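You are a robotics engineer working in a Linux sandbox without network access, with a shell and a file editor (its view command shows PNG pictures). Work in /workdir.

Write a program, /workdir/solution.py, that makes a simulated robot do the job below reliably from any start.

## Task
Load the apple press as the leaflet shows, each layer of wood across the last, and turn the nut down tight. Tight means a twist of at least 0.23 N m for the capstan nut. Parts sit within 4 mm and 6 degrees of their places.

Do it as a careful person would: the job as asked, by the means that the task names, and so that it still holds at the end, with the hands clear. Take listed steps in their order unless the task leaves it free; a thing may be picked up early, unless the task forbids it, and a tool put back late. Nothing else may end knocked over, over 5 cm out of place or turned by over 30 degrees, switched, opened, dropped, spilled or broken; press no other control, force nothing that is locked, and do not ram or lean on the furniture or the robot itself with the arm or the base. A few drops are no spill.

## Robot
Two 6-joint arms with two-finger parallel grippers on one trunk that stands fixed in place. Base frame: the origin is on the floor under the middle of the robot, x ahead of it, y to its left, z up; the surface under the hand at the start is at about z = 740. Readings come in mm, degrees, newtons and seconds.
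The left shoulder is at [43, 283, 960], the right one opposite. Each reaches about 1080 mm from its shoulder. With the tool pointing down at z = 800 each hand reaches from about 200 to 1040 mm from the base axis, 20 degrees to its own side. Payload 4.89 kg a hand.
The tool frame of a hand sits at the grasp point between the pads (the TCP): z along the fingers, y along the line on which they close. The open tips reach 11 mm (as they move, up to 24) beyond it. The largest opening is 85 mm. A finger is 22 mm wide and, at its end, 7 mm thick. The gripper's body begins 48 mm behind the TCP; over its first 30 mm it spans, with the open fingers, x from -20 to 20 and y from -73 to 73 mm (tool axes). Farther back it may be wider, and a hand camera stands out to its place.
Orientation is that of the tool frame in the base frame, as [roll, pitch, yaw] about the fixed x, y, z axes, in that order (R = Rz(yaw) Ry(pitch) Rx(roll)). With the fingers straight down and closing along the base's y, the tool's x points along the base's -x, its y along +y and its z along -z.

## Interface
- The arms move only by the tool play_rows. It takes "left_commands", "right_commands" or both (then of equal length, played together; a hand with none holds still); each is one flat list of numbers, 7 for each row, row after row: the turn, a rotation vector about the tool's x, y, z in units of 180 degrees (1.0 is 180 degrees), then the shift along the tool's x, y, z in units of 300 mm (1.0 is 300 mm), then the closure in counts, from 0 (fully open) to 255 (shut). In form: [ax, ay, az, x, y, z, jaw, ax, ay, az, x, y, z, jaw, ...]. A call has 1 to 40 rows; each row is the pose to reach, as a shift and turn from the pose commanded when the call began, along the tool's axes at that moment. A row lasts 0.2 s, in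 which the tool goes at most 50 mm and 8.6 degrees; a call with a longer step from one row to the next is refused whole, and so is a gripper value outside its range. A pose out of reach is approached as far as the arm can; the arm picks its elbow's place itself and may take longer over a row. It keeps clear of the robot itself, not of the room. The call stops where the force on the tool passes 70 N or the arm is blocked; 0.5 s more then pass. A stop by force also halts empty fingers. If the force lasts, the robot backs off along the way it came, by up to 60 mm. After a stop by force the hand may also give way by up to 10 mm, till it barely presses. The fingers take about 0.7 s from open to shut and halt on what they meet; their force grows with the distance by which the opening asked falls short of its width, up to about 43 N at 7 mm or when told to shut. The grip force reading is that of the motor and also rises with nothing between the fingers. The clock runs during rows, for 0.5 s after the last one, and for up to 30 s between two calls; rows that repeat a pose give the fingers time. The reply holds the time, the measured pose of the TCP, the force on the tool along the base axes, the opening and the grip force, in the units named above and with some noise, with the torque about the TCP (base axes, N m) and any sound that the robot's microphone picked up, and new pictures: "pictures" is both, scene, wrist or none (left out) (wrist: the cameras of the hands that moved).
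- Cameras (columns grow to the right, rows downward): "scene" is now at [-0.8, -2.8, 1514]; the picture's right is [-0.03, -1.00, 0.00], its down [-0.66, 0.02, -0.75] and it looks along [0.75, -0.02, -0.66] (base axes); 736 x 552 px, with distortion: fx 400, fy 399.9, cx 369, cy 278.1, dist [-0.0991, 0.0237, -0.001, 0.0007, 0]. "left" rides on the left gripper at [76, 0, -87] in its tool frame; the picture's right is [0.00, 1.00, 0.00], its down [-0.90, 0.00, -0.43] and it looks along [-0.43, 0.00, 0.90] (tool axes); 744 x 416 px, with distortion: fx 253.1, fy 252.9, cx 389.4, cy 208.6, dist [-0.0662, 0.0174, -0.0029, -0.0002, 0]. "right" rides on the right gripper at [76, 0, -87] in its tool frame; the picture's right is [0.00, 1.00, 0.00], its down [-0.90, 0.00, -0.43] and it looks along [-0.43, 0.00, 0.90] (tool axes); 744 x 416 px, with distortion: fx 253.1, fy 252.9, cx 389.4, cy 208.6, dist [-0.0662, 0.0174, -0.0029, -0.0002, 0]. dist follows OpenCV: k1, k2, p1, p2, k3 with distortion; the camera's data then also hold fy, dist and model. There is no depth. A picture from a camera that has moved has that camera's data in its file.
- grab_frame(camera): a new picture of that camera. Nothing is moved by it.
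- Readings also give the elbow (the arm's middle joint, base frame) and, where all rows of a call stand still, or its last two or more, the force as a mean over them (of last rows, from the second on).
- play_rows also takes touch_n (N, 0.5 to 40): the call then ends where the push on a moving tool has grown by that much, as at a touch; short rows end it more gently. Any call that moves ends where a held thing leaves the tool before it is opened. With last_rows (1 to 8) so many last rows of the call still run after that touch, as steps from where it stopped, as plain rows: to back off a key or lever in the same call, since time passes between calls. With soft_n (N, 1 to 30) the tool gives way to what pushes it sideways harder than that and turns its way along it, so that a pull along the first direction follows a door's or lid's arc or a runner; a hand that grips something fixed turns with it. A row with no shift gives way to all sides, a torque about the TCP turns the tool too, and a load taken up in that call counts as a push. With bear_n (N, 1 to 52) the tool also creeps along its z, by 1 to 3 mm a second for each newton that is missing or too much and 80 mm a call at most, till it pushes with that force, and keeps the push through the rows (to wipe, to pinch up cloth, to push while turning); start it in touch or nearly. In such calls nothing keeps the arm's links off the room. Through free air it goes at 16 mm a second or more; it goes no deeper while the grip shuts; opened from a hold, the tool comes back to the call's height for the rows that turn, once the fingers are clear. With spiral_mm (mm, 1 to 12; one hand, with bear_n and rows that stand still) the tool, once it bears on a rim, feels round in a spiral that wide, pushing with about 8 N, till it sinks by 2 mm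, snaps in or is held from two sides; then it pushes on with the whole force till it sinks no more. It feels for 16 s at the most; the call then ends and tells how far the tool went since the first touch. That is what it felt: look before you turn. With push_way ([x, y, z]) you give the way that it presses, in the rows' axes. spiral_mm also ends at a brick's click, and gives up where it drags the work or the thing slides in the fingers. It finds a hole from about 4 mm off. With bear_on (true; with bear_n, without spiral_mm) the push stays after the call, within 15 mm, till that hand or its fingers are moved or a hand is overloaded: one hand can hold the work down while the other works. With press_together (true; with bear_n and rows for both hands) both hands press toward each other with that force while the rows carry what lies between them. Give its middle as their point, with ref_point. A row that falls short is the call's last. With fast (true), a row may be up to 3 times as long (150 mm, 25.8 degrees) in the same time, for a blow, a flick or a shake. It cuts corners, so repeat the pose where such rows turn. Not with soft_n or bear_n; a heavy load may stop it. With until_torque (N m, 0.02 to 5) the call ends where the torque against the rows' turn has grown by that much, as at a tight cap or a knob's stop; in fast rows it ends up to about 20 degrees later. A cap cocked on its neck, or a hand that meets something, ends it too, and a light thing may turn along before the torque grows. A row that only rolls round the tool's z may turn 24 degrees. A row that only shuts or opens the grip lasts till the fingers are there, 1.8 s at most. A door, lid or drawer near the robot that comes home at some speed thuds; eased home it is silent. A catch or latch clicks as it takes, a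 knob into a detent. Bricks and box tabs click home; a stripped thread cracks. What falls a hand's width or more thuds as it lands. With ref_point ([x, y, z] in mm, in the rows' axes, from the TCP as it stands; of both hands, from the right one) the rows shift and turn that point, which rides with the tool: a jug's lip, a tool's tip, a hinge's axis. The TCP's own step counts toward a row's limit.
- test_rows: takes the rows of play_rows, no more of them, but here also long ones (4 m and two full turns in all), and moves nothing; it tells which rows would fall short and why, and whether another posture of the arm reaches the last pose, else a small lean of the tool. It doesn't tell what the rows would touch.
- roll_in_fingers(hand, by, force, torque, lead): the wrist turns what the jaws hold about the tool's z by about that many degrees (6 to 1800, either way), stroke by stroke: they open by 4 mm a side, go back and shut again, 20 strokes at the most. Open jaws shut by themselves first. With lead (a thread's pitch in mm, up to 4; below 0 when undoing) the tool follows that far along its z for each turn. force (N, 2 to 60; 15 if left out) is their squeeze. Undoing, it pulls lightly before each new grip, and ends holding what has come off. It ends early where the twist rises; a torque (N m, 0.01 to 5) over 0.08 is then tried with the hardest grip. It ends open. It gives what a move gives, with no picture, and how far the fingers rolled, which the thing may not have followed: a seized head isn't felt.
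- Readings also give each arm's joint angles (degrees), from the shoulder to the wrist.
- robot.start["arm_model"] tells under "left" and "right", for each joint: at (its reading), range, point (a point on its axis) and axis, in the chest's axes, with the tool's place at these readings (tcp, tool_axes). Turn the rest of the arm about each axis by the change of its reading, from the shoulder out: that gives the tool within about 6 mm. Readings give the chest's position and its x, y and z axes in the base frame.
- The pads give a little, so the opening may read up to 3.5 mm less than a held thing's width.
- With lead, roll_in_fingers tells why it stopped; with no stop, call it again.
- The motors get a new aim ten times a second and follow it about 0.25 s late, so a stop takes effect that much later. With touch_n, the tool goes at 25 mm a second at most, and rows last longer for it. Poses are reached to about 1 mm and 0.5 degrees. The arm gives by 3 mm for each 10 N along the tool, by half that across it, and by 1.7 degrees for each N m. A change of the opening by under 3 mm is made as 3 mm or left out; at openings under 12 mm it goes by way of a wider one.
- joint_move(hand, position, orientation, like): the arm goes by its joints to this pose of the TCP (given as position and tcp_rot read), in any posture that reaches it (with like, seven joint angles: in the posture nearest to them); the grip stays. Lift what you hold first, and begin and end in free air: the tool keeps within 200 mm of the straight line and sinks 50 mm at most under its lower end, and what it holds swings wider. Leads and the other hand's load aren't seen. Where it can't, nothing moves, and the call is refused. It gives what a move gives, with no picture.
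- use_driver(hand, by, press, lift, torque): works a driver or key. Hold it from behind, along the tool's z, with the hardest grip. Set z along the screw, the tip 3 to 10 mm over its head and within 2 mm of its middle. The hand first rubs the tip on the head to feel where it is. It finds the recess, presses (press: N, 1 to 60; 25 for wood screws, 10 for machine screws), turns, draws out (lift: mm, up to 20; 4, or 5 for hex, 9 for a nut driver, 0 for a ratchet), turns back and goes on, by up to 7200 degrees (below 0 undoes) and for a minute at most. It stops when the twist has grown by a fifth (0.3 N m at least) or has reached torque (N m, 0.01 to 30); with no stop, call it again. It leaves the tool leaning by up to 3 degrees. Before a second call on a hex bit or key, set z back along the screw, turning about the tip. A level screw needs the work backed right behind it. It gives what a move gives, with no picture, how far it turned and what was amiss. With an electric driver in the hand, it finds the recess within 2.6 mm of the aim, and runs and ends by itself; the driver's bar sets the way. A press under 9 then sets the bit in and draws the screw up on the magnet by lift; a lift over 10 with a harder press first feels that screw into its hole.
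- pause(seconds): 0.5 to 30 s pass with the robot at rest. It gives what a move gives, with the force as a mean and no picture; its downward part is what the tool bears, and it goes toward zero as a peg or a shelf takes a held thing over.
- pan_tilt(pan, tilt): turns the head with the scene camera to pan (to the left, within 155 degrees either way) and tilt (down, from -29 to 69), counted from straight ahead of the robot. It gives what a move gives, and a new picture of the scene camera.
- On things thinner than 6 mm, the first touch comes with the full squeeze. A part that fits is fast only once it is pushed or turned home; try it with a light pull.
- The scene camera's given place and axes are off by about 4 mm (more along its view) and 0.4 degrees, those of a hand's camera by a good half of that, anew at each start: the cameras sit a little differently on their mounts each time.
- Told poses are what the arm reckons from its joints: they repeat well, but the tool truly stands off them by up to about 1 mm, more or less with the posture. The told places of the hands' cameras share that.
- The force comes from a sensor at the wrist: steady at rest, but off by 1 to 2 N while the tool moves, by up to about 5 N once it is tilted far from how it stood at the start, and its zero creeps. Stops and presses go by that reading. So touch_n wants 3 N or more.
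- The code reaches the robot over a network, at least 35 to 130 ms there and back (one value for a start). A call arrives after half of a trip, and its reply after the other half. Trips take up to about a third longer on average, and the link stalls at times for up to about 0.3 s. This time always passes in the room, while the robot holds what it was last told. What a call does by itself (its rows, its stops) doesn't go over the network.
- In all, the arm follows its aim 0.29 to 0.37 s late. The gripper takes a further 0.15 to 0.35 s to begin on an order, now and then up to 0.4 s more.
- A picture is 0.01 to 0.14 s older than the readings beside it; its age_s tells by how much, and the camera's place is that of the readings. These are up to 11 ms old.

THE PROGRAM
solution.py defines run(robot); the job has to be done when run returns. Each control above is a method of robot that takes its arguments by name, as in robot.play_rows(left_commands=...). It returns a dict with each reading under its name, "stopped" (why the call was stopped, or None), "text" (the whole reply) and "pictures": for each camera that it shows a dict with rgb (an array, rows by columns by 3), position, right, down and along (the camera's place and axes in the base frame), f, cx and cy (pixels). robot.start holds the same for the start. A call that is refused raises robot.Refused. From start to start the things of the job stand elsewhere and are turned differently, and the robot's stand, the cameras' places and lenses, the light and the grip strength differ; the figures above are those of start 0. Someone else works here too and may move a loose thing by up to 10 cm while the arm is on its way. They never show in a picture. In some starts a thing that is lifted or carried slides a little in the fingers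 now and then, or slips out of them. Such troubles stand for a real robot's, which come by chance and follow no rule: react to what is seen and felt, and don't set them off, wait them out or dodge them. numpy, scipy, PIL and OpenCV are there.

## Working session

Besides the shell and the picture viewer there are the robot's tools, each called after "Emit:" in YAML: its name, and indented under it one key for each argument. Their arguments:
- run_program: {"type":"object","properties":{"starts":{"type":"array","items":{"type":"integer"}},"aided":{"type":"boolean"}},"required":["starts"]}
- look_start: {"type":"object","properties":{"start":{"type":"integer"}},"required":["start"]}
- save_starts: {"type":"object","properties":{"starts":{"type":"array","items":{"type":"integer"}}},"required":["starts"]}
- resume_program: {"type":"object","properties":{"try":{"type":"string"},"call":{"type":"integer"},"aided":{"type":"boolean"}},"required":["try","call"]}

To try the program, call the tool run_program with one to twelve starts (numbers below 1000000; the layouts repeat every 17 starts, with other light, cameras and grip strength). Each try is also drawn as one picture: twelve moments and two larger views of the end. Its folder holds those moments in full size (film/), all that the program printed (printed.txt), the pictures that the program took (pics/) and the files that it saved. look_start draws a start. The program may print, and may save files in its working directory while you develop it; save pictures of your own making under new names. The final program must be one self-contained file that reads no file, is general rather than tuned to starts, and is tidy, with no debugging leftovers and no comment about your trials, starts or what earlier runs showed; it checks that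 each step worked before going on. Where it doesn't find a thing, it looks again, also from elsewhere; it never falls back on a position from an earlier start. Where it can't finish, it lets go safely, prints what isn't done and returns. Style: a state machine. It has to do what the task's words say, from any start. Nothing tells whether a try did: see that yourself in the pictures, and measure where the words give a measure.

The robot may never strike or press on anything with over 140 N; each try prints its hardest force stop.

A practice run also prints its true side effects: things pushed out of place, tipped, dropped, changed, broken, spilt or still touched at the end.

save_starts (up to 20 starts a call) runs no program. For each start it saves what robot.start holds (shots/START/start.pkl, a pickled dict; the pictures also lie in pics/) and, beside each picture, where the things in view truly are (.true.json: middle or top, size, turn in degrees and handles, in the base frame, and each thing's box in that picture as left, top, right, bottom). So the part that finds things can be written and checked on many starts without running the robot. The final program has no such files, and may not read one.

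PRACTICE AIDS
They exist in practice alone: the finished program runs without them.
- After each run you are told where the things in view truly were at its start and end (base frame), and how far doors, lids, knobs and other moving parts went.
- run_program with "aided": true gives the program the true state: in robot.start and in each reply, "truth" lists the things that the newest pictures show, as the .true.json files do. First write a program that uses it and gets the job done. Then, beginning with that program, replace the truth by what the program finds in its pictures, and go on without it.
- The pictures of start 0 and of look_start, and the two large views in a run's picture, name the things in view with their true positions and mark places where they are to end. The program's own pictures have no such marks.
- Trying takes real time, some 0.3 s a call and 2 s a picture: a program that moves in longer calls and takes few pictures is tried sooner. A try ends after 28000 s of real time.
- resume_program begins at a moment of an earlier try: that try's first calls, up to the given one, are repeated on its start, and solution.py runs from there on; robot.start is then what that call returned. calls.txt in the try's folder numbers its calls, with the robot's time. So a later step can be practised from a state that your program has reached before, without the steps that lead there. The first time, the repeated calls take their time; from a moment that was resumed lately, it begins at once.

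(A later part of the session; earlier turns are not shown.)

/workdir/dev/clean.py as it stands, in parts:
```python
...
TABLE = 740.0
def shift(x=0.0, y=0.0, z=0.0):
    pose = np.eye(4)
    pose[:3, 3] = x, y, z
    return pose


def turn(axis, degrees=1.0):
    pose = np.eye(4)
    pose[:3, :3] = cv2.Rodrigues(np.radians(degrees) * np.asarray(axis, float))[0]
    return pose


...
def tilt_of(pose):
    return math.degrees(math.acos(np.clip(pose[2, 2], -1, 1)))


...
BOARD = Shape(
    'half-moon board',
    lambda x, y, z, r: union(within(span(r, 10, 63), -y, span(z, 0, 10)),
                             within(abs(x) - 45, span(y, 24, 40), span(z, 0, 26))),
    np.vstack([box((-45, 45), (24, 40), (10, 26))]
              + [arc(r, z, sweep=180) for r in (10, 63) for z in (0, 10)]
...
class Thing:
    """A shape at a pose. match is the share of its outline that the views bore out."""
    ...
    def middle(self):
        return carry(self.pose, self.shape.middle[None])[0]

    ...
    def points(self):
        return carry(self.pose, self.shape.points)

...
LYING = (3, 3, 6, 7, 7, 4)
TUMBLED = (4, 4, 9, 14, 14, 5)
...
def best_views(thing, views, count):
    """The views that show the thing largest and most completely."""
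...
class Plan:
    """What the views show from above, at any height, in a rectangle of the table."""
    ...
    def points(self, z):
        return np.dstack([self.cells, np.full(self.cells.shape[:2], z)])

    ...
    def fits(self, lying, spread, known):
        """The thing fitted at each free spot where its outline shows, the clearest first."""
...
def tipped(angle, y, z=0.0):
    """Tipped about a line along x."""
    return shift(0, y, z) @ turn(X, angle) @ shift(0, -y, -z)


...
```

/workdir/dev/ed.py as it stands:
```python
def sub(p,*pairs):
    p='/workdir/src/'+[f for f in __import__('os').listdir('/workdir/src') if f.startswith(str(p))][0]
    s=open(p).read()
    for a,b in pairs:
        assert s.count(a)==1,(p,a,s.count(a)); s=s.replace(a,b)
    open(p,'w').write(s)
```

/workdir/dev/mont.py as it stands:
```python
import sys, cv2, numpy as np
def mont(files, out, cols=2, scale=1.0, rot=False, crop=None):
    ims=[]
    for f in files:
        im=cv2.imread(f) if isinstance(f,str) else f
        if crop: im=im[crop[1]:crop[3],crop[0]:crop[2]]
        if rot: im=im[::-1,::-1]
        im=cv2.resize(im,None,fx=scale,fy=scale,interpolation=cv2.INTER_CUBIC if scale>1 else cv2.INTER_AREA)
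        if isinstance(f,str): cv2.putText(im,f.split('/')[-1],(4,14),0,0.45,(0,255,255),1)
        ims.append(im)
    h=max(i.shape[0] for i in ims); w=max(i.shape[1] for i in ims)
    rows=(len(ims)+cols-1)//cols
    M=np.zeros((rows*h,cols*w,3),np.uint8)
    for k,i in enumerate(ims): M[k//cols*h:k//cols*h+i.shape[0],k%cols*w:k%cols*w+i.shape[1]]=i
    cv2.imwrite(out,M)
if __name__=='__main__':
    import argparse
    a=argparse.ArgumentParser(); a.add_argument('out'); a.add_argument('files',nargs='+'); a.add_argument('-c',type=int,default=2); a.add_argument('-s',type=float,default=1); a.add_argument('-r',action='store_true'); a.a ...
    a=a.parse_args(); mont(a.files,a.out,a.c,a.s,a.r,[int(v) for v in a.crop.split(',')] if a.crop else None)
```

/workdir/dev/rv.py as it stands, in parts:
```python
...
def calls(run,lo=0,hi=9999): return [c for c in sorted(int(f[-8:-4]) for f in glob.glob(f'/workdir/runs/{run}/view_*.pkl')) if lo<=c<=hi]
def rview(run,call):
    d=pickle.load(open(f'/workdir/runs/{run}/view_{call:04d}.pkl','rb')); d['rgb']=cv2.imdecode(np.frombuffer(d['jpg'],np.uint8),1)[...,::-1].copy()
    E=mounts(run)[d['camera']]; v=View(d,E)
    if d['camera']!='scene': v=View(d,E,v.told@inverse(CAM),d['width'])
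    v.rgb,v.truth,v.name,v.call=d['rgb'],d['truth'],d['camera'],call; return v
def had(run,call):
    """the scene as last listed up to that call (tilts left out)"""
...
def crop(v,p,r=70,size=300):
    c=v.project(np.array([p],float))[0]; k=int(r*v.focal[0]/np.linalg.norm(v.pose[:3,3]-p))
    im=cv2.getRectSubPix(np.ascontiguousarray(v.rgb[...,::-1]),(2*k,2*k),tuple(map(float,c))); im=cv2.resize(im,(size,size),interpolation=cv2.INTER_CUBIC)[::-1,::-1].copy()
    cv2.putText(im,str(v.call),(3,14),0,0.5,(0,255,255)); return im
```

```bash
cd /workdir && cat src/10_head.py src/50_arm.py; cat src/30_vision.py
```

```text
"""Load the apple press as its leaflet shows and turn the capstan nut down tight.

The parts are found by matching their outlines in the cameras' pictures, grasps are chosen with a
model of the arms and the table, and a state machine carries out and checks one step at a time.
Units are mm, degrees and newtons; poses are 4 x 4 matrices in the base frame.
"""
import itertools
import math
from contextlib import suppress
from dataclasses import dataclass, field
from enum import Enum, auto
from functools import lru_cache, reduce

import cv2
import numpy as np
from scipy import fft, ndimage
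from scipy.spatial.transform import Rotation


class Setback(Exception):
    """A step did not work; the job recovers from it if it can."""


# ---------------------------------------------------------------------------------------------
# Poses
# ---------------------------------------------------------------------------------------------

X, Y, Z = np.eye(3)
TABLE = 740.0


def shift(x=0.0, y=0.0, z=0.0):
    pose = np.eye(4)
    pose[:3, 3] = x, y, z
    return pose


def turn(axis, degrees=1.0):
    pose = np.eye(4)
    pose[:3, :3] = cv2.Rodrigues(np.radians(degrees) * np.asarray(axis, float))[0]
    return pose


def inverse(pose):
    return np.linalg.inv(pose)


def carry(pose, points):
    """The points of a frame, seen from outside; pose may be a stack of poses."""
    return points @ np.swapaxes(pose[..., :3, :3], -1, -2) + pose[..., None, :3, 3]


def unit(vectors):
    return vectors / np.maximum(np.linalg.norm(vectors, axis=-1, keepdims=True), 1e-9)


def nudged(pose, step, pivot):
    """The pose shifted by step[:3] and turned by step[3:] about the pivot."""
    return shift(*(pivot + step[:3])) @ turn(step[3:]) @ shift(*-pivot) @ pose


def raised(pose, height):
    return shift(z=height) @ pose


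def backed(tool, distance):
    return tool @ shift(z=-distance)


def turn_vector(pose):
    return Rotation.from_matrix(pose[:3, :3]).as_rotvec(degrees=True)


def yaw_of(pose):
    return math.degrees(math.atan2(pose[1, 0], pose[0, 0]))


def tilt_of(pose):
    return math.degrees(math.acos(np.clip(pose[2, 2], -1, 1)))


def wrapped(degrees, period=360.0):
    return (degrees + period / 2) % period - period / 2


def apart(a, b):
    return float(np.linalg.norm(a[:3, 3] - b[:3, 3]))


DOWN = turn(Y, 180)
# ---------------------------------------------------------------------------------------------
# The arms
# ---------------------------------------------------------------------------------------------

OPEN = 85.3
UPPER_ARM, FOREARM, WRIST_SIDE, WRIST_LINK, HAND_LENGTH = 425.0, 392.0, 134.1, 100.0, 242.0
LINK_RADIUS = 55.0
FULL_STRETCH = 811.0
FULL_ROLL = 170.0
TOUCH = 5.0


@lru_cache(None)
def hand_points(width):
    """Points all over the hand's surface, in the tool frame."""
    points = []
    for (left, right), corners in gripper_pieces(width):
        gap = 4 if max(z for _, z in corners) > 0 else 9
        for a, b in zip(corners, corners[1:] + corners[:1]):
            rim = np.linspace(a, b, math.ceil(math.dist(a, b) / gap), endpoint=False)
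            for x in np.linspace(left, right, math.ceil((right - left) / gap) + 1):
                points.append(np.c_[np.full(len(rim), x), rim])
    return np.vstack(points)


def glide(start, goal, step, swing=8.0, axis=Z, long_way=False):
    """Poses along the straight line to the goal, turning about the axis as far as they can."""
    *vector, scalar = Rotation.from_matrix((goal @ inverse(start))[:3, :3]).as_quat()
    spin = wrapped(2 * math.degrees(math.atan2(axis @ vector, scalar)))
    rest = turn_vector(turn(axis, -spin) @ goal @ inverse(start))
    if long_way:
        spin -= math.copysign(360, spin)
    count = math.ceil(max(apart(start, goal) / step, (abs(spin) + np.linalg.norm(rest)) / swing, 1))
    poses = []
    for share in np.arange(1, count + 1) / count:
        pose = turn(axis, share * spin) @ turn(rest, share) @ start
        pose[:3, 3] = start[:3, 3] + share * (goal[:3, 3] - start[:3, 3])
        poses.append(pose)
    return poses


class Arm:
    def __init__(self, robot, side):
        self.robot, self.side = robot, side
        self.sign = 1 if side == 'left' else -1
        shoulder = robot.start['arm_model'][side]['point'][0]
        self.base = np.add(robot.start['chest position'], shoulder)
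        self.home = shift(400, self.sign * 560, TABLE + 410) @ DOWN
        self.error = np.zeros(9)
        self.read(robot.start)
        self.opening, self.idle_torque = self.width, 0.0

    @property
    def pose(self):
        return shift(*self.error[6:]) @ self.told

    def read(self, reply):
        side = self.side
        self.told = shift(*reply[f'{side}_position'])
        self.told[:3, :3] = Rotation.from_euler('xyz', reply[f'{side}_tcp_rot'], True).as_matrix()
        self.width = reply[f'{side}_grip_width']
        self.force = np.array(reply.get(f'{side}_mean force', reply[f'{side}_wrist_force']))
        self.torque = np.array(reply[f'{side}_torque'])

    def torque_about(self, point):
        """The torque on the tool about the upright axis through the point."""
        return self.torque[2] + np.cross((self.pose[:3, 3] - point) / 1000, self.force)[2]

    def posture(self, poses):
        """For each tool pose: the arm's stretch, the wrist's roll, points along the links."""
        fingers = poses[..., :3, 2]
        wrist = poses[..., :3, 3] - HAND_LENGTH * fingers
        x, y, _ = np.moveaxis(wrist - self.base, -1, 0)
        aside = np.arcsin(np.minimum(WRIST_SIDE / np.hypot(x, y), 1))
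        heading = np.arctan2(y, x) + self.sign * aside
        ahead = np.stack([np.cos(heading), np.sin(heading), 0 * heading], -1)
        sideways = np.cross(Z, ahead)
        link = unit(np.cross(fingers, sideways))
        inner = wrist - WRIST_LINK * link
        joint = inner + self.sign * WRIST_SIDE * sideways
        out, up = ((joint - self.base) * ahead).sum(-1), joint[..., 2] - self.base[2]
        stretch = np.hypot(out, up)
        bend = (UPPER_ARM ** 2 + stretch ** 2 - FOREARM ** 2) / (2 * UPPER_ARM * stretch)
        rise = (np.arctan2(up, out) + np.arccos(np.clip(bend, -1, 1)))[..., None]
        elbow = self.base + UPPER_ARM * (np.cos(rise) * ahead + np.sin(rise) * Z)
        roll = np.degrees(np.arctan2((link * poses[..., :3, 1]).sum(-1),
                                     -(link * poses[..., :3, 0]).sum(-1)))
        chain = [elbow, joint, inner, wrist, wrist + 80 * fingers]
        links = [a + share * (b - a) for a, b in zip(chain, chain[1:]) for share in (0.4, 0.7, 1)]
        return stretch, roll, np.stack(links, -2)

    def strain(self, poses, leeway=0.0):
        """How awkward each pose is for the arm; infinite where it is out of reach."""
        stretch, roll, _ = self.posture(poses)
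        across = -self.sign * poses[..., 1, 3]
        cost = (np.maximum(stretch - 740, 0) / 35) ** 2 + (np.maximum(abs(roll) - 120, 0) / 35) ** 2
        possible = np.maximum(span(stretch, 250, FULL_STRETCH), abs(roll) - FULL_ROLL) < leeway
        possible &= across < 330 + 10 * leeway
        return np.where(possible, cost + np.maximum(across, 0) / 100, np.inf)

    def homeward(self, pose):
        """The level direction from the pose to the shoulder."""
        return unit((self.base - pose[:3, 3]) * (1, 1, 0))

    def can_follow(self, poses):
        poses = np.array(poses)
        unbroken = abs(np.diff(self.posture(poses)[1])).max(initial=0) < 90
        return unbroken and np.isfinite(self.strain(poses, leeway=4)).all()

    def play(self, poses, **options):
        """Play the poses as rows. True if a touch or a torque that was asked for ended them."""
        closure = 255 * (1 - min(self.opening, OPEN) / OPEN)
        poses = list(poses)
        while poses:
            origin, rows = inverse(self.pose), []
            while poses and len(rows) < 40:
                local = origin @ poses[0]
                if rows and np.linalg.norm(turn_vector(local)) > 160:
                    break
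                rows.append([*turn_vector(local) / 180, *local[:3, 3] / 300, closure])
                goal = poses.pop(0)
            try:
                reply = self.robot.play_rows(**{f'{self.side}_commands': np.ravel(rows).tolist()},
                                             pictures='none', **options)
            except self.robot.Refused as refusal:
                raise Setback(f'the {self.side} arm refused a move: {refusal}') from refusal
            self.read(reply)
            stopped = reply['stopped']
            if stopped and options and 'asked' in stopped:
                return True
            if stopped or apart(self.pose, goal) > 12:
                raise Setback(stopped or f'the {self.side} arm fell short')
        return False

    def move(self, goal, step=20.0):
        self.play(glide(self.pose, goal, step) + [goal])

    def feel(self, goal, step=5.0, touch=TOUCH):
        """Move slowly toward the goal. True if something was touched on the way."""
        return self.play(glide(self.pose, goal, step, swing=3), touch_n=touch)

    def grip(self, opening):
        self.opening = opening
        self.play([self.pose] * 3)

    def look(self):
        reply = self.robot.grab_frame(camera=self.side)
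        return View(reply['pictures'][self.side], self.error, self.told, self.width)
# ---------------------------------------------------------------------------------------------
# Pictures, and fitting a shape's outline to them
# ---------------------------------------------------------------------------------------------

RAY_STEPS = np.r_[0:20:2, 20:110:4, 110:260:7.0]
SAMPLES_PER_PIXEL = 2
EDGE_CONTRAST = 0.05
STRAY = 0.08
ABSENT = 0.33  # the match below which a thing is plainly not there

# Spreads: the likely error along and about three axes; the camera's also has the arm's offset.
CAMERA_ERROR = (1.7, 1.7, 3.2, 0.16, 0.16, 0.16, 1.4, 1.4, 1.2)
FIXED = (0.05, 0.05, 0.05, 0.02, 0.02, 0.02)
CLOSE = (1.5, 1.5, 1.0, 1.5, 1.5, 1.5)
SLIDING = (2, 2, 0.05, 0.02, 0.02, 0.02)
STANDING = (4, 4, 0.05, 0.05, 0.05, 1)
LEVEL = (2.5, 2.5, 0.3, 0.2, 0.2, 3)
LYING = (3, 3, 6, 7, 7, 4)
TUMBLED = (4, 4, 9, 14, 14, 5)


def sample(image, at, method=cv2.INTER_LINEAR):
    return cv2.remap(image, at.astype(np.float32), None, method, borderMode=cv2.BORDER_REPLICATE)


class View:
    """One picture with its camera, and the told pose and opening of the hand that carries it.

    error is shared by all views of a camera: its shift and turn on the mount, and the arm's
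    offset. drift is what the arm's posture adds to that offset in this view alone.
    """

    def __init__(self, picture, error, tool=None, width=0.0):
        self.error, self.tool, self.drift = error, tool, np.zeros(3)
        self.told = shift(*picture['position'])
        u, _, v = np.linalg.svd(np.array([picture['right'], picture['down'], picture['along']]).T)
        self.told[:3, :3] = u @ v
        self.focal = np.array([picture['f'], picture.get('fy', picture['f'])])
        self.centre = np.array([picture['cx'], picture['cy']]) - 0.5
        self.lens = picture.get('dist', [0] * 5)
        self.image = cv2.GaussianBlur(picture['rgb'][..., :3].astype(np.float32) + 25, (0, 0), 0.6)
        self.free = np.zeros(self.image.shape[:2], np.uint8)
        self.free[3:-3, 3:-3] = 1
        if tool is not None:
            self.mask_fingers(width)

    @property
    def pose(self):
        mount = shift(*self.error[:3]) @ turn(self.error[3:6])
        return shift(*self.error[6:] + self.drift) @ self.told @ mount

    def project(self, points):
        pose = self.pose
        x, y, depth = np.moveaxis((points - pose[:3, 3]) @ pose[:3, :3], -1, 0)
        x, y = x / np.maximum(depth, 1e-3), y / np.maximum(depth, 1e-3)
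        k1, k2, p1, p2, k3 = self.lens
        r2 = np.minimum(x * x + y * y, 5)
        gain = 1 + r2 * (k1 + r2 * (k2 + r2 * k3))
        bent = np.stack([x * gain + 2 * p1 * x * y + p2 * (r2 + 2 * x * x),
                         y * gain + 2 * p2 * x * y + p1 * (r2 + 2 * y * y)], -1)
        return np.clip(bent * self.focal + self.centre, -5000, 5000)

    def mask_fingers(self, width):
        hand, tool = np.zeros_like(self.free), shift(*self.error[6:]) @ self.tool
        for xs, outline in gripper_pieces(width)[:-3]:
            corners = carry(tool, np.array([(x, y, z) for x in xs for y, z in outline], float))
            cv2.fillConvexPoly(hand, cv2.convexHull(self.project(corners).astype(np.int32)), 1)
        self.free[cv2.dilate(hand, np.ones((9, 9), np.uint8)) > 0] = 0

    def shows(self, pixels):
        height, width = self.free.shape
        return self.free[np.clip(pixels[..., 1], 0, height - 1).astype(int),
                         np.clip(pixels[..., 0], 0, width - 1).astype(int)] > 0

    def edges_across(self, pixels, normals, reach):
        """The strength (0 to 1) of the edges that cross each normal, up to reach pixels away."""
        count = reach * SAMPLES_PER_PIXEL + 2
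        across = np.arange(-count, count + 1)[:, None] / SAMPLES_PER_PIXEL * normals[:, None]
        along = 1.5 * normals[:, None, ::-1] * (1, -1)
        a, b, c = (sample(self.image, pixels[:, None] + across + k * along, cv2.INTER_CUBIC)
                   for k in (-1, 0, 1))
        mean = (a + b + c) / 3
        rise, drift = (mean[:, 2:] - mean[:, :-2]) ** 2, ((c - a)[:, 1:-1] / 3) ** 2
        steep = rise.sum(-1)
        peak = (steep[:, 1:-1] >= steep[:, :-2]) & (steep[:, 1:-1] > steep[:, 2:])
        contrast = ((rise - 2 * drift) / mean[:, 1:-1] ** 2).sum(-1)
        slope = np.sqrt(np.maximum(contrast, 0))[:, 1:-1] * peak
        return slope ** 2 / (slope ** 2 + EDGE_CONTRAST * slope + EDGE_CONTRAST ** 2 / 4)


def outline(thing, eye, others=()):
    """The points and tangents of the thing's edges that nothing hides from the eye."""
    edges = thing.shape.edges
    points, tangents = carry(thing.pose, edges[:, :3]), edges[:, 3:6] @ thing.pose[:3, :3].T
    points = points + edges[:, 6:] * unit(np.cross(tangents, eye - points))
    rays = points[:, None] + unit(eye - points)[:, None] * RAY_STEPS[:, None]
    seen = thing.distance(rays[:, RAY_STEPS < 2 * thing.shape.radius]).min(1) > -0.2
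    seen[seen] = clearance(rays[seen][:, 3:], others, 0).min(1, initial=0) > -1
    return points[seen], tangents[seen]


class Trace:
    """A thing's outline laid over one view, with the picture's edges on either side of it."""

    def __init__(self, thing, view, others, reach):
        points, tangents = outline(thing, view.pose[:3, 3], others)
        pixels = view.project(points)
        along = view.project(points + tangents) - pixels
        scale = view.focal[0] / np.linalg.norm(points - view.pose[:3, 3], axis=1)
        keep = view.shows(pixels) | (thing.shape is PADS)
        keep &= np.linalg.norm(along, axis=1) > 0.3 * scale
        self.points, self.pixels = points[keep], pixels[keep]
        self.normals = unit(along[keep])[:, ::-1] * (1, -1)
        self.view, self.reach = view, reach

    def slopes(self, pivot, axes=np.eye(3)):
        """How far each sample moves across its edge for each mm and degree of motion."""
        pull = np.stack([((self.view.project(self.points + axis) - self.pixels) * self.normals)
                         .sum(1) for axis in np.eye(3)], 1)
        return np.hstack([pull @ axes, np.radians(np.cross(self.points - pivot, pull)) @ axes])

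    def edges(self):
        return self.view.edges_across(self.pixels, self.normals, self.reach)


def offsets_of(edges):
    return (np.arange(edges.shape[1]) - edges.shape[1] // 2) / SAMPLES_PER_PIXEL


def support(edges, moves, blur):
    """How well each sample lies on an edge after each of the moves (samples by moves)."""
    size = math.ceil(2.5 * blur * SAMPLES_PER_PIXEL)
    padded = np.pad(edges, ((0, 0), (size + 1, size + 1)))
    bell = np.exp(-0.5 * (np.arange(-size, size + 1) / SAMPLES_PER_PIXEL / blur) ** 2)
    table = reduce(np.maximum, (gain * np.roll(padded, k - size, 1) for k, gain in enumerate(bell)))
    index = np.rint(moves * SAMPLES_PER_PIXEL).astype(int) + table.shape[1] // 2
    return np.take_along_axis(table, np.clip(index, 0, table.shape[1] - 1), 1)


def settle(edges, slopes, step, prior, spread, blurs):
    """Refine a step so that the samples fall on the nearest strong edges, near the prior."""
    offsets = offsets_of(edges)
    stiffness = np.diag(4 / np.asarray(spread, float) ** 2)
    for blur in blurs:
        pull = edges ** 2 * np.exp(-0.5 * ((offsets - (slopes @ step)[:, None]) / blur) ** 2)
        pull /= (pull.sum(1, keepdims=True) + STRAY) * blur ** 2
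        normal = slopes.T @ (slopes * pull.sum(1, keepdims=True)) + stiffness
        step = np.linalg.solve(normal, slopes.T @ (pull @ offsets) + stiffness @ prior)
    return step


def best_step(edges, slopes, prior, spread, tries):
    """The step that lays the samples best on the edges, and the share that it lays on them."""
    reach = offsets_of(edges)[-1]
    starts = [np.zeros(len(spread))]
    if reach > 5:
        random, some = np.random.default_rng(0), slice(None, None, 1 + len(edges) // 400)
        steps = random.normal(size=(tries, len(spread))) * spread
        steps *= random.uniform(0.2, 1.2, (tries, 1))
        scores = support(edges[some], slopes[some] @ steps.T, max(1.5, reach / 8)).mean(0)
        starts += list(steps[np.argsort(-scores)[:6]])
    blurs = np.geomspace(max(1.5, reach / 6), 0.8, 8)
    steps = np.array([settle(edges, slopes, start, prior, spread, blurs) for start in starts])
    scores = support(edges, slopes @ steps.T, 1.0).mean(0)
    best = np.argmax(scores - 0.003 * (((steps - prior) / spread) ** 2).sum(1))
    return steps[best], float(scores[best])


def traces_of(thing, views, others, reach):
    others = [other for other in others if other is not thing and other.shape is not CLOTH]
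    traces = (Trace(thing, view, others, reach) for view in views)
    return [trace for trace in traces if len(trace.points) >= 8]


def fit(thing, views, others, spread, frame=None, tries=800):
    """The thing at the pose near its own that fits the views best.

    spread gives the likely error along and about the axes of the frame, or else of the thing.
    """
    spread, total = np.asarray(spread, float), np.zeros(6)
    axes = (thing.pose if frame is None else frame)[:3, :3]
    pivot = thing.middle if frame is None else frame[:3, 3]
    others = [other for other in others if other is not thing]
    pixel = min((np.linalg.norm(view.pose[:3, 3] - thing.middle) / view.focal[0] for view in views),
                default=1.0)
    levers = np.cross(axes.T[:, None], thing.points - pivot) * (1, 1, 0.5)
    doubt = max(spread[:3] * (1, 1, 0.5)) + max(np.radians(spread[3:]) * abs(levers).max((1, 2)))
    for reach in (int(np.clip(2 * doubt / pixel, 5, 36)), 5, 4):
        traces = traces_of(thing, views, others, reach)
        if not traces:
            return Thing(thing.shape, thing.pose)
        step, match = best_step(np.vstack([trace.edges() for trace in traces]),
                                np.vstack([trace.slopes(pivot, axes) for trace in traces]),
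                                -total, spread, tries)
        pose = nudged(thing.pose, np.r_[axes @ step[:3], axes @ step[3:]], pivot)
        thing = Thing(thing.shape, pose, match, views)
        total, pivot = total + step, pivot + axes @ step[:3]
    return thing


def calibrate(error, views, pan, spread):
    """Correct a hand camera's error by its own pads, and so that all its views agree on the pan."""
    spread, total = np.r_[CAMERA_ERROR, spread], np.r_[error, np.zeros(6)]
    for reach, count in ((14, 0), (7, 8), (5, 8), (4, 8)):
        pads = [Trace(Thing(PADS, shift(*error[6:]) @ view.tool), view, (), reach)
                for view in views[:5]]
        traces, slopes = pads + traces_of(pan, best_views(pan, views, count), (), reach), []
        for trace in traces:
            eye, moves = trace.view.pose, trace.slopes(pan.middle) * (trace not in pads)
            slopes.append(np.c_[-trace.slopes(eye[:3, 3], eye[:3, :3]), -moves[:, :3], moves])
        step, _ = best_step(np.vstack([trace.edges() for trace in traces]), np.vstack(slopes),
                            -total, spread, 4000)
        total += step
        error += step[:9]
        pan.pose = nudged(pan.pose, step[9:], pan.middle)


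def best_views(thing, views, count):
    """The views that show the thing largest and most completely."""
    points = carry(thing.pose, thing.shape.edges[::5, :3])

    def worth(view):
        sight = view.pose[:3, 3] - thing.middle
        shown = view.shows(view.project(points)).mean()
        return shown ** 2 * view.focal[0] * sight[2] / (sight @ sight)
    return [view for view in sorted(views, key=worth, reverse=True)[:count] if worth(view) > 0.02]
```

```bash
cd /workdir && cat dev/snap.py | head -60; cat > w/t24.py <<'E'
import sys; sys.path.insert(0,'/workdir/dev')
from rv import *
run='023_start45'
vs=[rview(run,c) for c in calls(run,143,185)]
p=np.array([682,422,753.])
ims=[]
th=Thing(BOARD,shift(*p)@shift(z=-13))
for v in best_views(th,[v for v in vs if v.name!='scene'],8): ims.append(crop(v,p,110,330))
print([t for t in vs[-1].truth if 'half' in t['name']])
while len(ims)<8: ims.append(ims[0]*0)
cv2.imwrite('w/a.png',np.vstack([np.hstack(ims[:4]),np.hstack(ims[4:])]))
E
python3 w/t24.py
```

```text
import sys, os, glob, pickle
sys.path.insert(0,'/workdir/dev')
from data import *
import clean, types
def load_state(path, k=0):
    """Job restored from a tracer snapshot (offline, no robot)."""
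    shapes={v.name:v for v in vars(clean).values() if isinstance(v,Shape)}
    robot=FakeRobot(k)
    class U(pickle.Unpickler):
        def persistent_load(s,key):
            return {'shape':lambda:shapes[key[1]],'view':lambda:None,'place':lambda:PLACES[key[1]],'robot':lambda:robot,'state':lambda:key[1]}[key[0]]()
    fields,state=U(open(path,'rb')).load(); seen={}
    def conv(o):
        if id(o) in seen: return seen[id(o)]
        if hasattr(o,'_cls'):
            new=seen[id(o)]=object.__new__(getattr(clean,o._cls))
            if o._cls=='Arm': vars(new).update(vars(Arm(robot,o.side)))
            for kk,v in vars(o).items():
                if kk!='_cls': setattr(new,kk,[] if kk=='views' else conv(v))
            return new
        if isinstance(o,list): return [conv(x) for x in o]
        if isinstance(o,tuple): return tuple(conv(x) for x in o)
        if isinstance(o,dict): return {kk:conv(x) for kk,x in o.items()}
        return o
    job=Job(robot); vars(job).update(conv(fields)); return job
def run_view(run, call, job, w=85):
    """The picture taken by that call."""
    import re
    log=open(f'/workdir/runs/{run}/log.txt').read()
    calls=[(int(m.group(1)),m.group(2)) for m in re.finditer(r"#(\d+) t\d+ grab  \{'camera': '(\w+)'",log)]
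    fs=[f for f in sorted(glob.glob(f'/workdir/runs/{run}/pics/*.png')) if not os.path.basename(f).startswith('000') and 'scene' not in f]
    i=[c for c,_ in calls].index(call); side=calls[i][1]
    assert side in fs[i]
    return view(fs[i], [a for a in job.arms if a.side==side][0].error, w)
[{'name': 'half-moon board', 'centre': [682.0, 422.0, 753.0], 'size': [126.0, 63.0, 26.0], 'yaw': 16.0, 'tilt': 180, 'foot_top_z': [740.0, 766.0]}, {'name': 'half-moon board', 'centre': [620.0, -72.0, 859.0], 'size': [126.0, 63.0, 26.0], 'yaw': 85.0, 'tilt': 0, 'foot_top_z': [846.0, 872.0]}]
```

View /workdir/w/a.png

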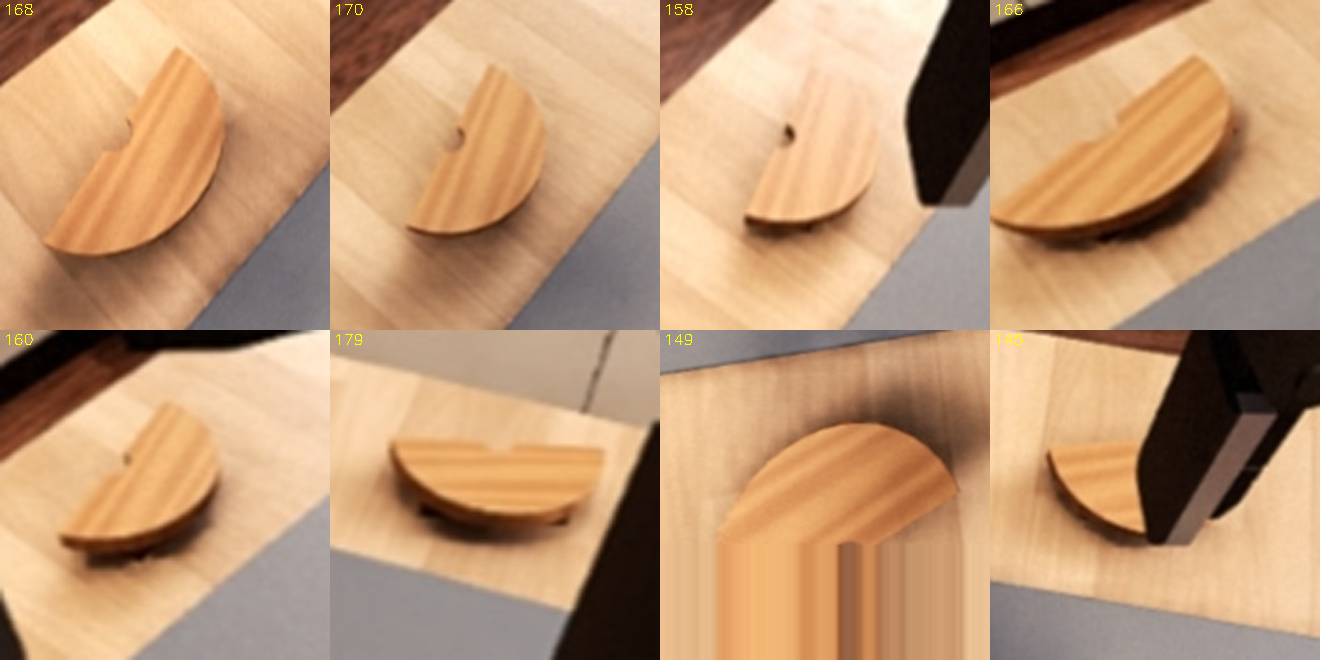

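```bash
cd /workdir && cat dev/data.py | head -70; cat dev/build.py; ls runs | tail -30; cat dev/droptest.py | head -60
```

```text
import json, glob, numpy as np, cv2, os, sys
sys.path.insert(0,'/workdir'); sys.path.insert(0,'/workdir/dev')
def pic(stem):
    stem=stem.replace('.png','').replace('.json','')
    d=json.load(open(stem+'.json')); d['rgb']=cv2.imread(stem+'.png')[...,::-1].copy(); return d
def survey_dir(k): return '/workdir/runs/%s_start%d/pics/'%('008' if k<12 else '009',k)
def truth(k):
    out=[]
    for f in sorted(glob.glob('/workdir/shots/%d/pics/*.true.json'%k)):
        for t in json.load(open(f))['things']:
            if not any(o['name']==t['name'] and o['centre']==t['centre'] for o in out): out.append(t)
    return out
import pickle
import clean as S
from clean import *
NAMES={'apple press pan':'PAN','slatted cage':'CAGE','pomace bag':'BAG','half-moon board':'BOARD','press block':'BLOCK','cross beam':'BEAM','iron washer':'WASHER','capstan nut':'NUT','block board':'SLATE','cage board':'SLATE','apple press leaflet':'LEAFLET'}
def true_thing(t):
    sh=getattr(S,NAMES[t['name']]); c=np.array(t['centre'],float); yaw=t['yaw']
    if sh is S.PAN: yaw-=135
    if sh is S.BLOCK: yaw+=90
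    if sh is S.LEAFLET: yaw-=90
    P=shift(*c)@turn(Z,yaw)@shift(0,-31.5 if sh is S.BOARD else 0,-t['size'][2]/2)
    th=Thing(sh,P); th.tilt=t['tilt']; th.raw=t; return th
def true_things(k): return [true_thing(t) for t in truth(k) if t['name'] in NAMES]
CAM=shift(75.6,0,-86.7); CAM[:3,:3]=np.array([[0,1,0],[-0.9028,0,-0.43],[-0.43,0,0.9028]]).T
def view(stem,mount=None,w=85):
    d=pic(stem); mount=np.zeros(9) if mount is None else mount
    if 'scene' in stem: v=View(d,mount)
    else:
        t=View(d,mount).told; v=View(d,mount,t@inverse(CAM),w)
    v.name=stem; v.rgb=d['rgb']; return v
def survey(k,mounts=None):
    mounts=mounts or {h:np.zeros(9) for h in('left','right','scene')}
    V=[]
    for f in sorted(glob.glob(survey_dir(k)+'*.png')):
        b=os.path.basename(f)
        if b.startswith('000'): continue
        h=b[4:-4]; V.append(view(f,mounts[h],30 if b.startswith('012') else 85)); V[-1].hand=h
    return V,mounts
def overlay(v,things,others=(),scale=3,pad=25,crop=True,rot=True,mask=False,size=None):
    tr=[Trace(t,v,[o for o in others if o is not t],3) for t in things]
    px=np.vstack([t.pixels for t in tr])
    if len(px)==0: return np.zeros((10,10,3),np.uint8)
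    lo=np.maximum(px.min(0)-pad,0).astype(int) if crop else np.zeros(2,int); hi=np.minimum(px.max(0)+pad,v.rgb.shape[1::-1]).astype(int) if crop else np.array(v.rgb.shape[1::-1])
    if size: scale=size/max(hi-lo)
    im=v.rgb[...,::-1].copy()
    if mask: im[v.free==0]=im[v.free==0]//2+np.array([90,40,0],np.uint8)
    im=cv2.resize(im[lo[1]:hi[1],lo[0]:hi[0]],None,fx=scale,fy=scale,interpolation=cv2.INTER_CUBIC)
    for p in px: cv2.circle(im,tuple(np.round(((p-lo+0.5)*scale-0.5)*8).astype(int)),8,(0,255,0),-1,cv2.LINE_AA,3)
    return np.ascontiguousarray(im[::-1,::-1]) if rot and 'scene' not in getattr(v,'name','') else im
from mont import mont
def true_mounts(k):
    M=pickle.load(open('/workdir/dev/mounts2_0.5.pkl','rb')); f=np.r_[np.ones(6),-np.ones(3)]; return {'left':M[k,'left']*f,'right':M[k,'right']*f,'scene':np.zeros(9)}
def tensor(v):
    gx=cv2.Sobel(v.image/100,cv2.CV_32F,1,0,ksize=1)/2; gy=cv2.Sobel(v.image/100,cv2.CV_32F,0,1,ksize=1)/2
    return np.dstack([(gx*gx-gy*gy).sum(-1),2*(gx*gy).sum(-1)])
class FakeRobot:
    class Refused(Exception): pass
    def __init__(s,k): s.start=pickle.load(open('/workdir/shots/%d/start.pkl'%k,'rb'))
SHAPES={v.name:v for v in vars(S).values() if isinstance(v,Shape)}
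def world(k): return [Thing(SHAPES[n],p,m) for n,p,m in pickle.load(open('/workdir/dev/world%d.pkl'%k,'rb'))]
import glob, sys
text='\n\n'.join(open(f).read().rstrip('\n')+'\n' for f in sorted(glob.glob('/workdir/src/*.py')))
open('/workdir/dev/clean.py','w').write(text)
if 'debug' in sys.argv: text+=open('/workdir/dev/tracer.py').read()
open('/workdir/solution.py','w').write(text)
014_start2
015_start0
015_start10
015_start16
015_start6
016_start17
016_start23
016_start27
016_start33
017_start18
017_start21
017_start25
017_start32
018_start32
019_start35
019_start36
019_start37
019_start39
019_start41
019_start47
020_start40
020_start42
020_start44
020_start47
020_start49
020_start50
021_start50
022_start32
023_start45
023_start50
"""random level drop poses near each part's start: is there a transfer, else a push?"""
import sys,time,io,contextlib; sys.path.insert(0,'/workdir/dev')
from plantest import *
from collections import Counter
C=Counter()
def draw(s,t,poses,out):
    im=np.full((400,400,3),255,np.uint8); c=poses[0][:2,3]
    def dots(P,col):
        for p in P: cv2.circle(im,(int(200-(p[1]-c[1])),int(200-(p[0]-c[0]))),1,col,-1)
    for o in s.things:
        if o is not t: dots(o.points,(150,150,150) if o.shape is SLATE else (0,0,0))
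    for p,col in zip(poses,((0,0,255),(0,160,0),(255,0,0),(200,0,200))): dots(Thing(t.shape,p).points,col)
    cv2.putText(im,os.path.basename(out),(5,15),0,0.5,(255,0,0)); cv2.imwrite(out,im)
for k in map(int,sys.argv[1:]):
    rnd=np.random.default_rng(k)
    for idx in (0,2,3,5,6,7,8,9):
        J=job_for(k); s=J.scene
        for pl in PLACES[:idx]:
            s.loose.remove([t for t in s.loose if t.shape is pl.shape][0]); s.stack[pl]=Thing(pl.shape,s.frame@pl.pose)
        sh=PLACES[idx].shape; mine=[t for t in s.loose if t.shape is sh]
        for t in mine[1:]:
            s.loose.remove(t); pl=[p for p in PLACES if p.shape is sh and p not in s.stack][0]; s.stack[pl]=Thing(sh,s.frame@pl.pose)
        t=mine[0]; others=[o for o in s.things if o is not t]; p0=t.pose.copy()
        for _ in range(200):
            d=rnd.uniform(-1,1,2)*110; rest=sh.rests[rnd.integers(len(sh.rests))]
            P=shift(*p0[:2,3]+d,740)@turn(Z,yaw_of(p0)+rnd.normal()*25)@rest
            if clearance(Thing(sh,raised(P,5)).points,[o for o in others if o.shape is SLATE],0).min()<0: P=raised(P,10)
            g=clearance(Thing(sh,P).points,[o for o in others if o.shape is not SLATE],30).min()
            if 0<g<12 and np.hypot(*(Thing(sh,P).points-s.pan.middle).T[:2]).min()>109: break
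        else: continue
        t.pose=P; snaps=[]; t0=time.time(); trail=[]
        try:
            with contextlib.redirect_stdout(io.StringIO()):
                for _ in range(4):
                    snaps.append((J,t.pose.copy())); st=J.choose(); trail.append('t%.0f'%J.transfer.cost if J.transfer else 'none'); trail.append(st.name[:4]+('%.0f'%(J.transfer.cost if st is State.APPROACH else J.push.cost))+('v' if st is State.APPROACH and J.place is None else ''))
                    if st is State.FREE: J.push_part()
                    else: break
        except Setback as e: trail.append('SETBACK '+str(e))
        C[(len(snaps),trail[-1][:4])]+=1
        if len(snaps)>1 or 'SET' in trail[-1] or time.time()-t0>25: print(k,sh.name,'T' if t.toppled else '',P[:3,3].round(),trail,J.notes,round(time.time()-t0),flush=True); draw(s,t,[p for _,p in snaps],f'/workdir/w/d_{k}_{idx}.png')
print(C)
```

```bash
cd /workdir && PYTHONPATH=dev python3 - <<'E'
from ed import sub
sub(10,('''def raised(pose, height):''','''def tipped(angle, y, z=0.0):
    """Tipped about a line along x."""
    return shift(0, y, z) @ turn(X, angle) @ shift(0, -y, -z)


def raised(pose, height):'''))
sub(20,('''    period=360, height=26, levels=(16,), least=0.48)
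''','''    period=360, height=26, levels=(16,), least=0.48,
    rests=(shift(), *(tipped(angle, 24) @ shift(z=26) @ turn(Y, 180) for angle in (0, 33.7))))
'''))
sub(60,('''def tipped(angle, y, z=0.0):
    """Tipped about a line along x."""
    return shift(0, y, z) @ turn(X, angle) @ shift(0, -y, -z)


''',''))
E
python3 dev/build.py debug
cat > w/t25.py <<'E'
"""match of each board rest at the true board places, in survey views"""
import sys; sys.path.insert(0,'/workdir/dev')
from rv import *
for spec in sys.argv[1:]:
    run,lo,hi=spec.split(':'); vs=[rview(run,c) for c in calls(run,int(lo),int(hi))]; vs=[v for v in vs if v.name!='scene']
    ts={tuple(t['centre']):t for v in vs for t in v.truth if 'half' in t['name']}
    known=[t for t in had(run,int(hi)+1) if t.shape is not BOARD]
    for c,t in ts.items():
        if c[2]>800: continue
        c=np.array(c); plan=Plan(vs,c[:2]-110,c[:2]+110); out=[]
        for k,rest in enumerate(BOARD.rests):
            fs=list(itertools.islice(plan.fits(Thing(BOARD,raised(rest,TABLE+5)),TUMBLED if k else LYING,known),8))
            fs=[f for f in fs if math.dist(f.middle[:2],c[:2])<30 and f.toppled==k]
            b=max(fs,key=lambda f:f.match) if fs else None
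            out.append('-' if b is None else f'{b.match:.2f} low{b.points[:,2].min()-740:.0f} t{tilt_of(b.pose):.0f}')
        print(run,c,t['tilt'],out,flush=True)
E
export OMP_NUM_THREADS=1 OPENBLAS_NUM_THREADS=1
python3 w/t25.py 023_start45:143:152 023_start45:153:185 023_start45:198:230 023_start45:231:263 023_start45:0:34 023_start50:0:34 & python3 w/t25.py 020_start40:0:31 020_start42:0:31 020_start44:0:31 020_start47:0:31 020_start49:0:31 019_start35:0:31 019_start36:0:31 019_start37:0:31 019_start39:0:31 019_start41:0:31 > w/o1.txt; wait; cat w/o1.txt
```

```text
023_start45 [682. 422. 753.] 180 ['0.42 low-7 t18', '0.60 low0 t175', '0.42 low-4 t155']
023_start45 [682. 422. 753.] 180 ['0.40 low6 t8', '0.58 low-1 t179', '-']
023_start45 [682. 422. 753.] 180 ['0.37 low-1 t12', '0.58 low-2 t180', '-']
023_start45 [682. 422. 753.] 180 ['0.42 low5 t9', '0.63 low-2 t179', '-']
023_start45 [567. 295. 763.] 0 ['0.70 low10 t2', '0.71 low-5 t178', '-']
023_start45 [814.  98. 763.] 0 ['0.66 low7 t1', '0.68 low-5 t179', '-']
023_start50 [674. 306. 763.] 0 ['0.71 low11 t0', '0.75 low-5 t179', '-']
023_start50 [901. 103. 763.] 0 ['0.72 low10 t0', '0.73 low-5 t179', '-']
020_start40 [706. 370. 763.] 0 ['0.73 low9 t1', '0.74 low-6 t179', '0.50 low-1 t162']
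020_start40 [967. 166. 763.] 0 ['0.77 low10 t0', '0.77 low-6 t179', '0.52 low-3 t159']
020_start42 [619. 287. 760.] 13 ['0.69 low1 t11', '0.00 low-11 t169', '0.00 low-10 t137']
020_start42 [917. 247. 763.] 0 ['0.70 low10 t0', '0.74 low-5 t178', '0.49 low9 t132']
020_start44 [ 929. -363.  761.] 8 ['0.74 low2 t7', '0.36 low9 t166', '0.33 low7 t147']
020_start44 [ 643. -163.  763.] 0 ['0.74 low10 t1', '0.77 low-6 t179', '-']
020_start47 [738. 332. 763.] 0 ['0.79 low10 t0', '0.81 low-6 t179', '0.29 low2 t138']
020_start47 [981. 180. 762.] 13 ['0.67 low-1 t13', '0.00 low-13 t168', '0.36 low-0 t142']
020_start49 [738. 332. 763.] 0 ['0.74 low10 t0', '0.78 low-5 t180', '0.34 low-2 t140']
020_start49 [933. 172. 763.] 0 ['0.69 low10 t0', '0.73 low-5 t180', '0.32 low-2 t153']
019_start35 [641. 348. 763.] 0 ['0.65 low11 t1', '0.67 low-4 t179', '0.00 low-12 t140']
019_start35 [935. 212. 762.] 8 ['0.58 low1 t8', '0.34 low6 t168', '0.25 low10 t153']
019_start36 [617. 183. 763.] 0 ['0.72 low9 t0', '0.70 low-6 t178', '0.00 low-8 t137']
019_start36 [806.  19. 763.] 0 ['0.71 low10 t1', '0.72 low-6 t179', '-']
019_start37 [633. 295. 763.] 0 ['0.68 low11 t1', '0.69 low-4 t179', '-']
019_start37 [939. 133. 761.] 8 ['0.64 low0 t8', '0.30 low-2 t177', '0.39 low-7 t151']
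019_start39 [656. 299. 763.] 0 ['0.74 low10 t0', '0.72 low-6 t180', '0.37 low-3 t130']
019_start39 [856. 119. 763.] 0 ['0.71 low10 t1', '0.74 low-6 t179', '0.38 low-7 t159']
019_start41 [569. 283. 760.] 13 ['0.64 low2 t10', '0.32 low-5 t175', '0.00 low-21 t145']
019_start41 [849. 153. 763.] 0 ['0.69 low10 t1', '0.69 low-6 t179', '0.35 low3 t131']
```

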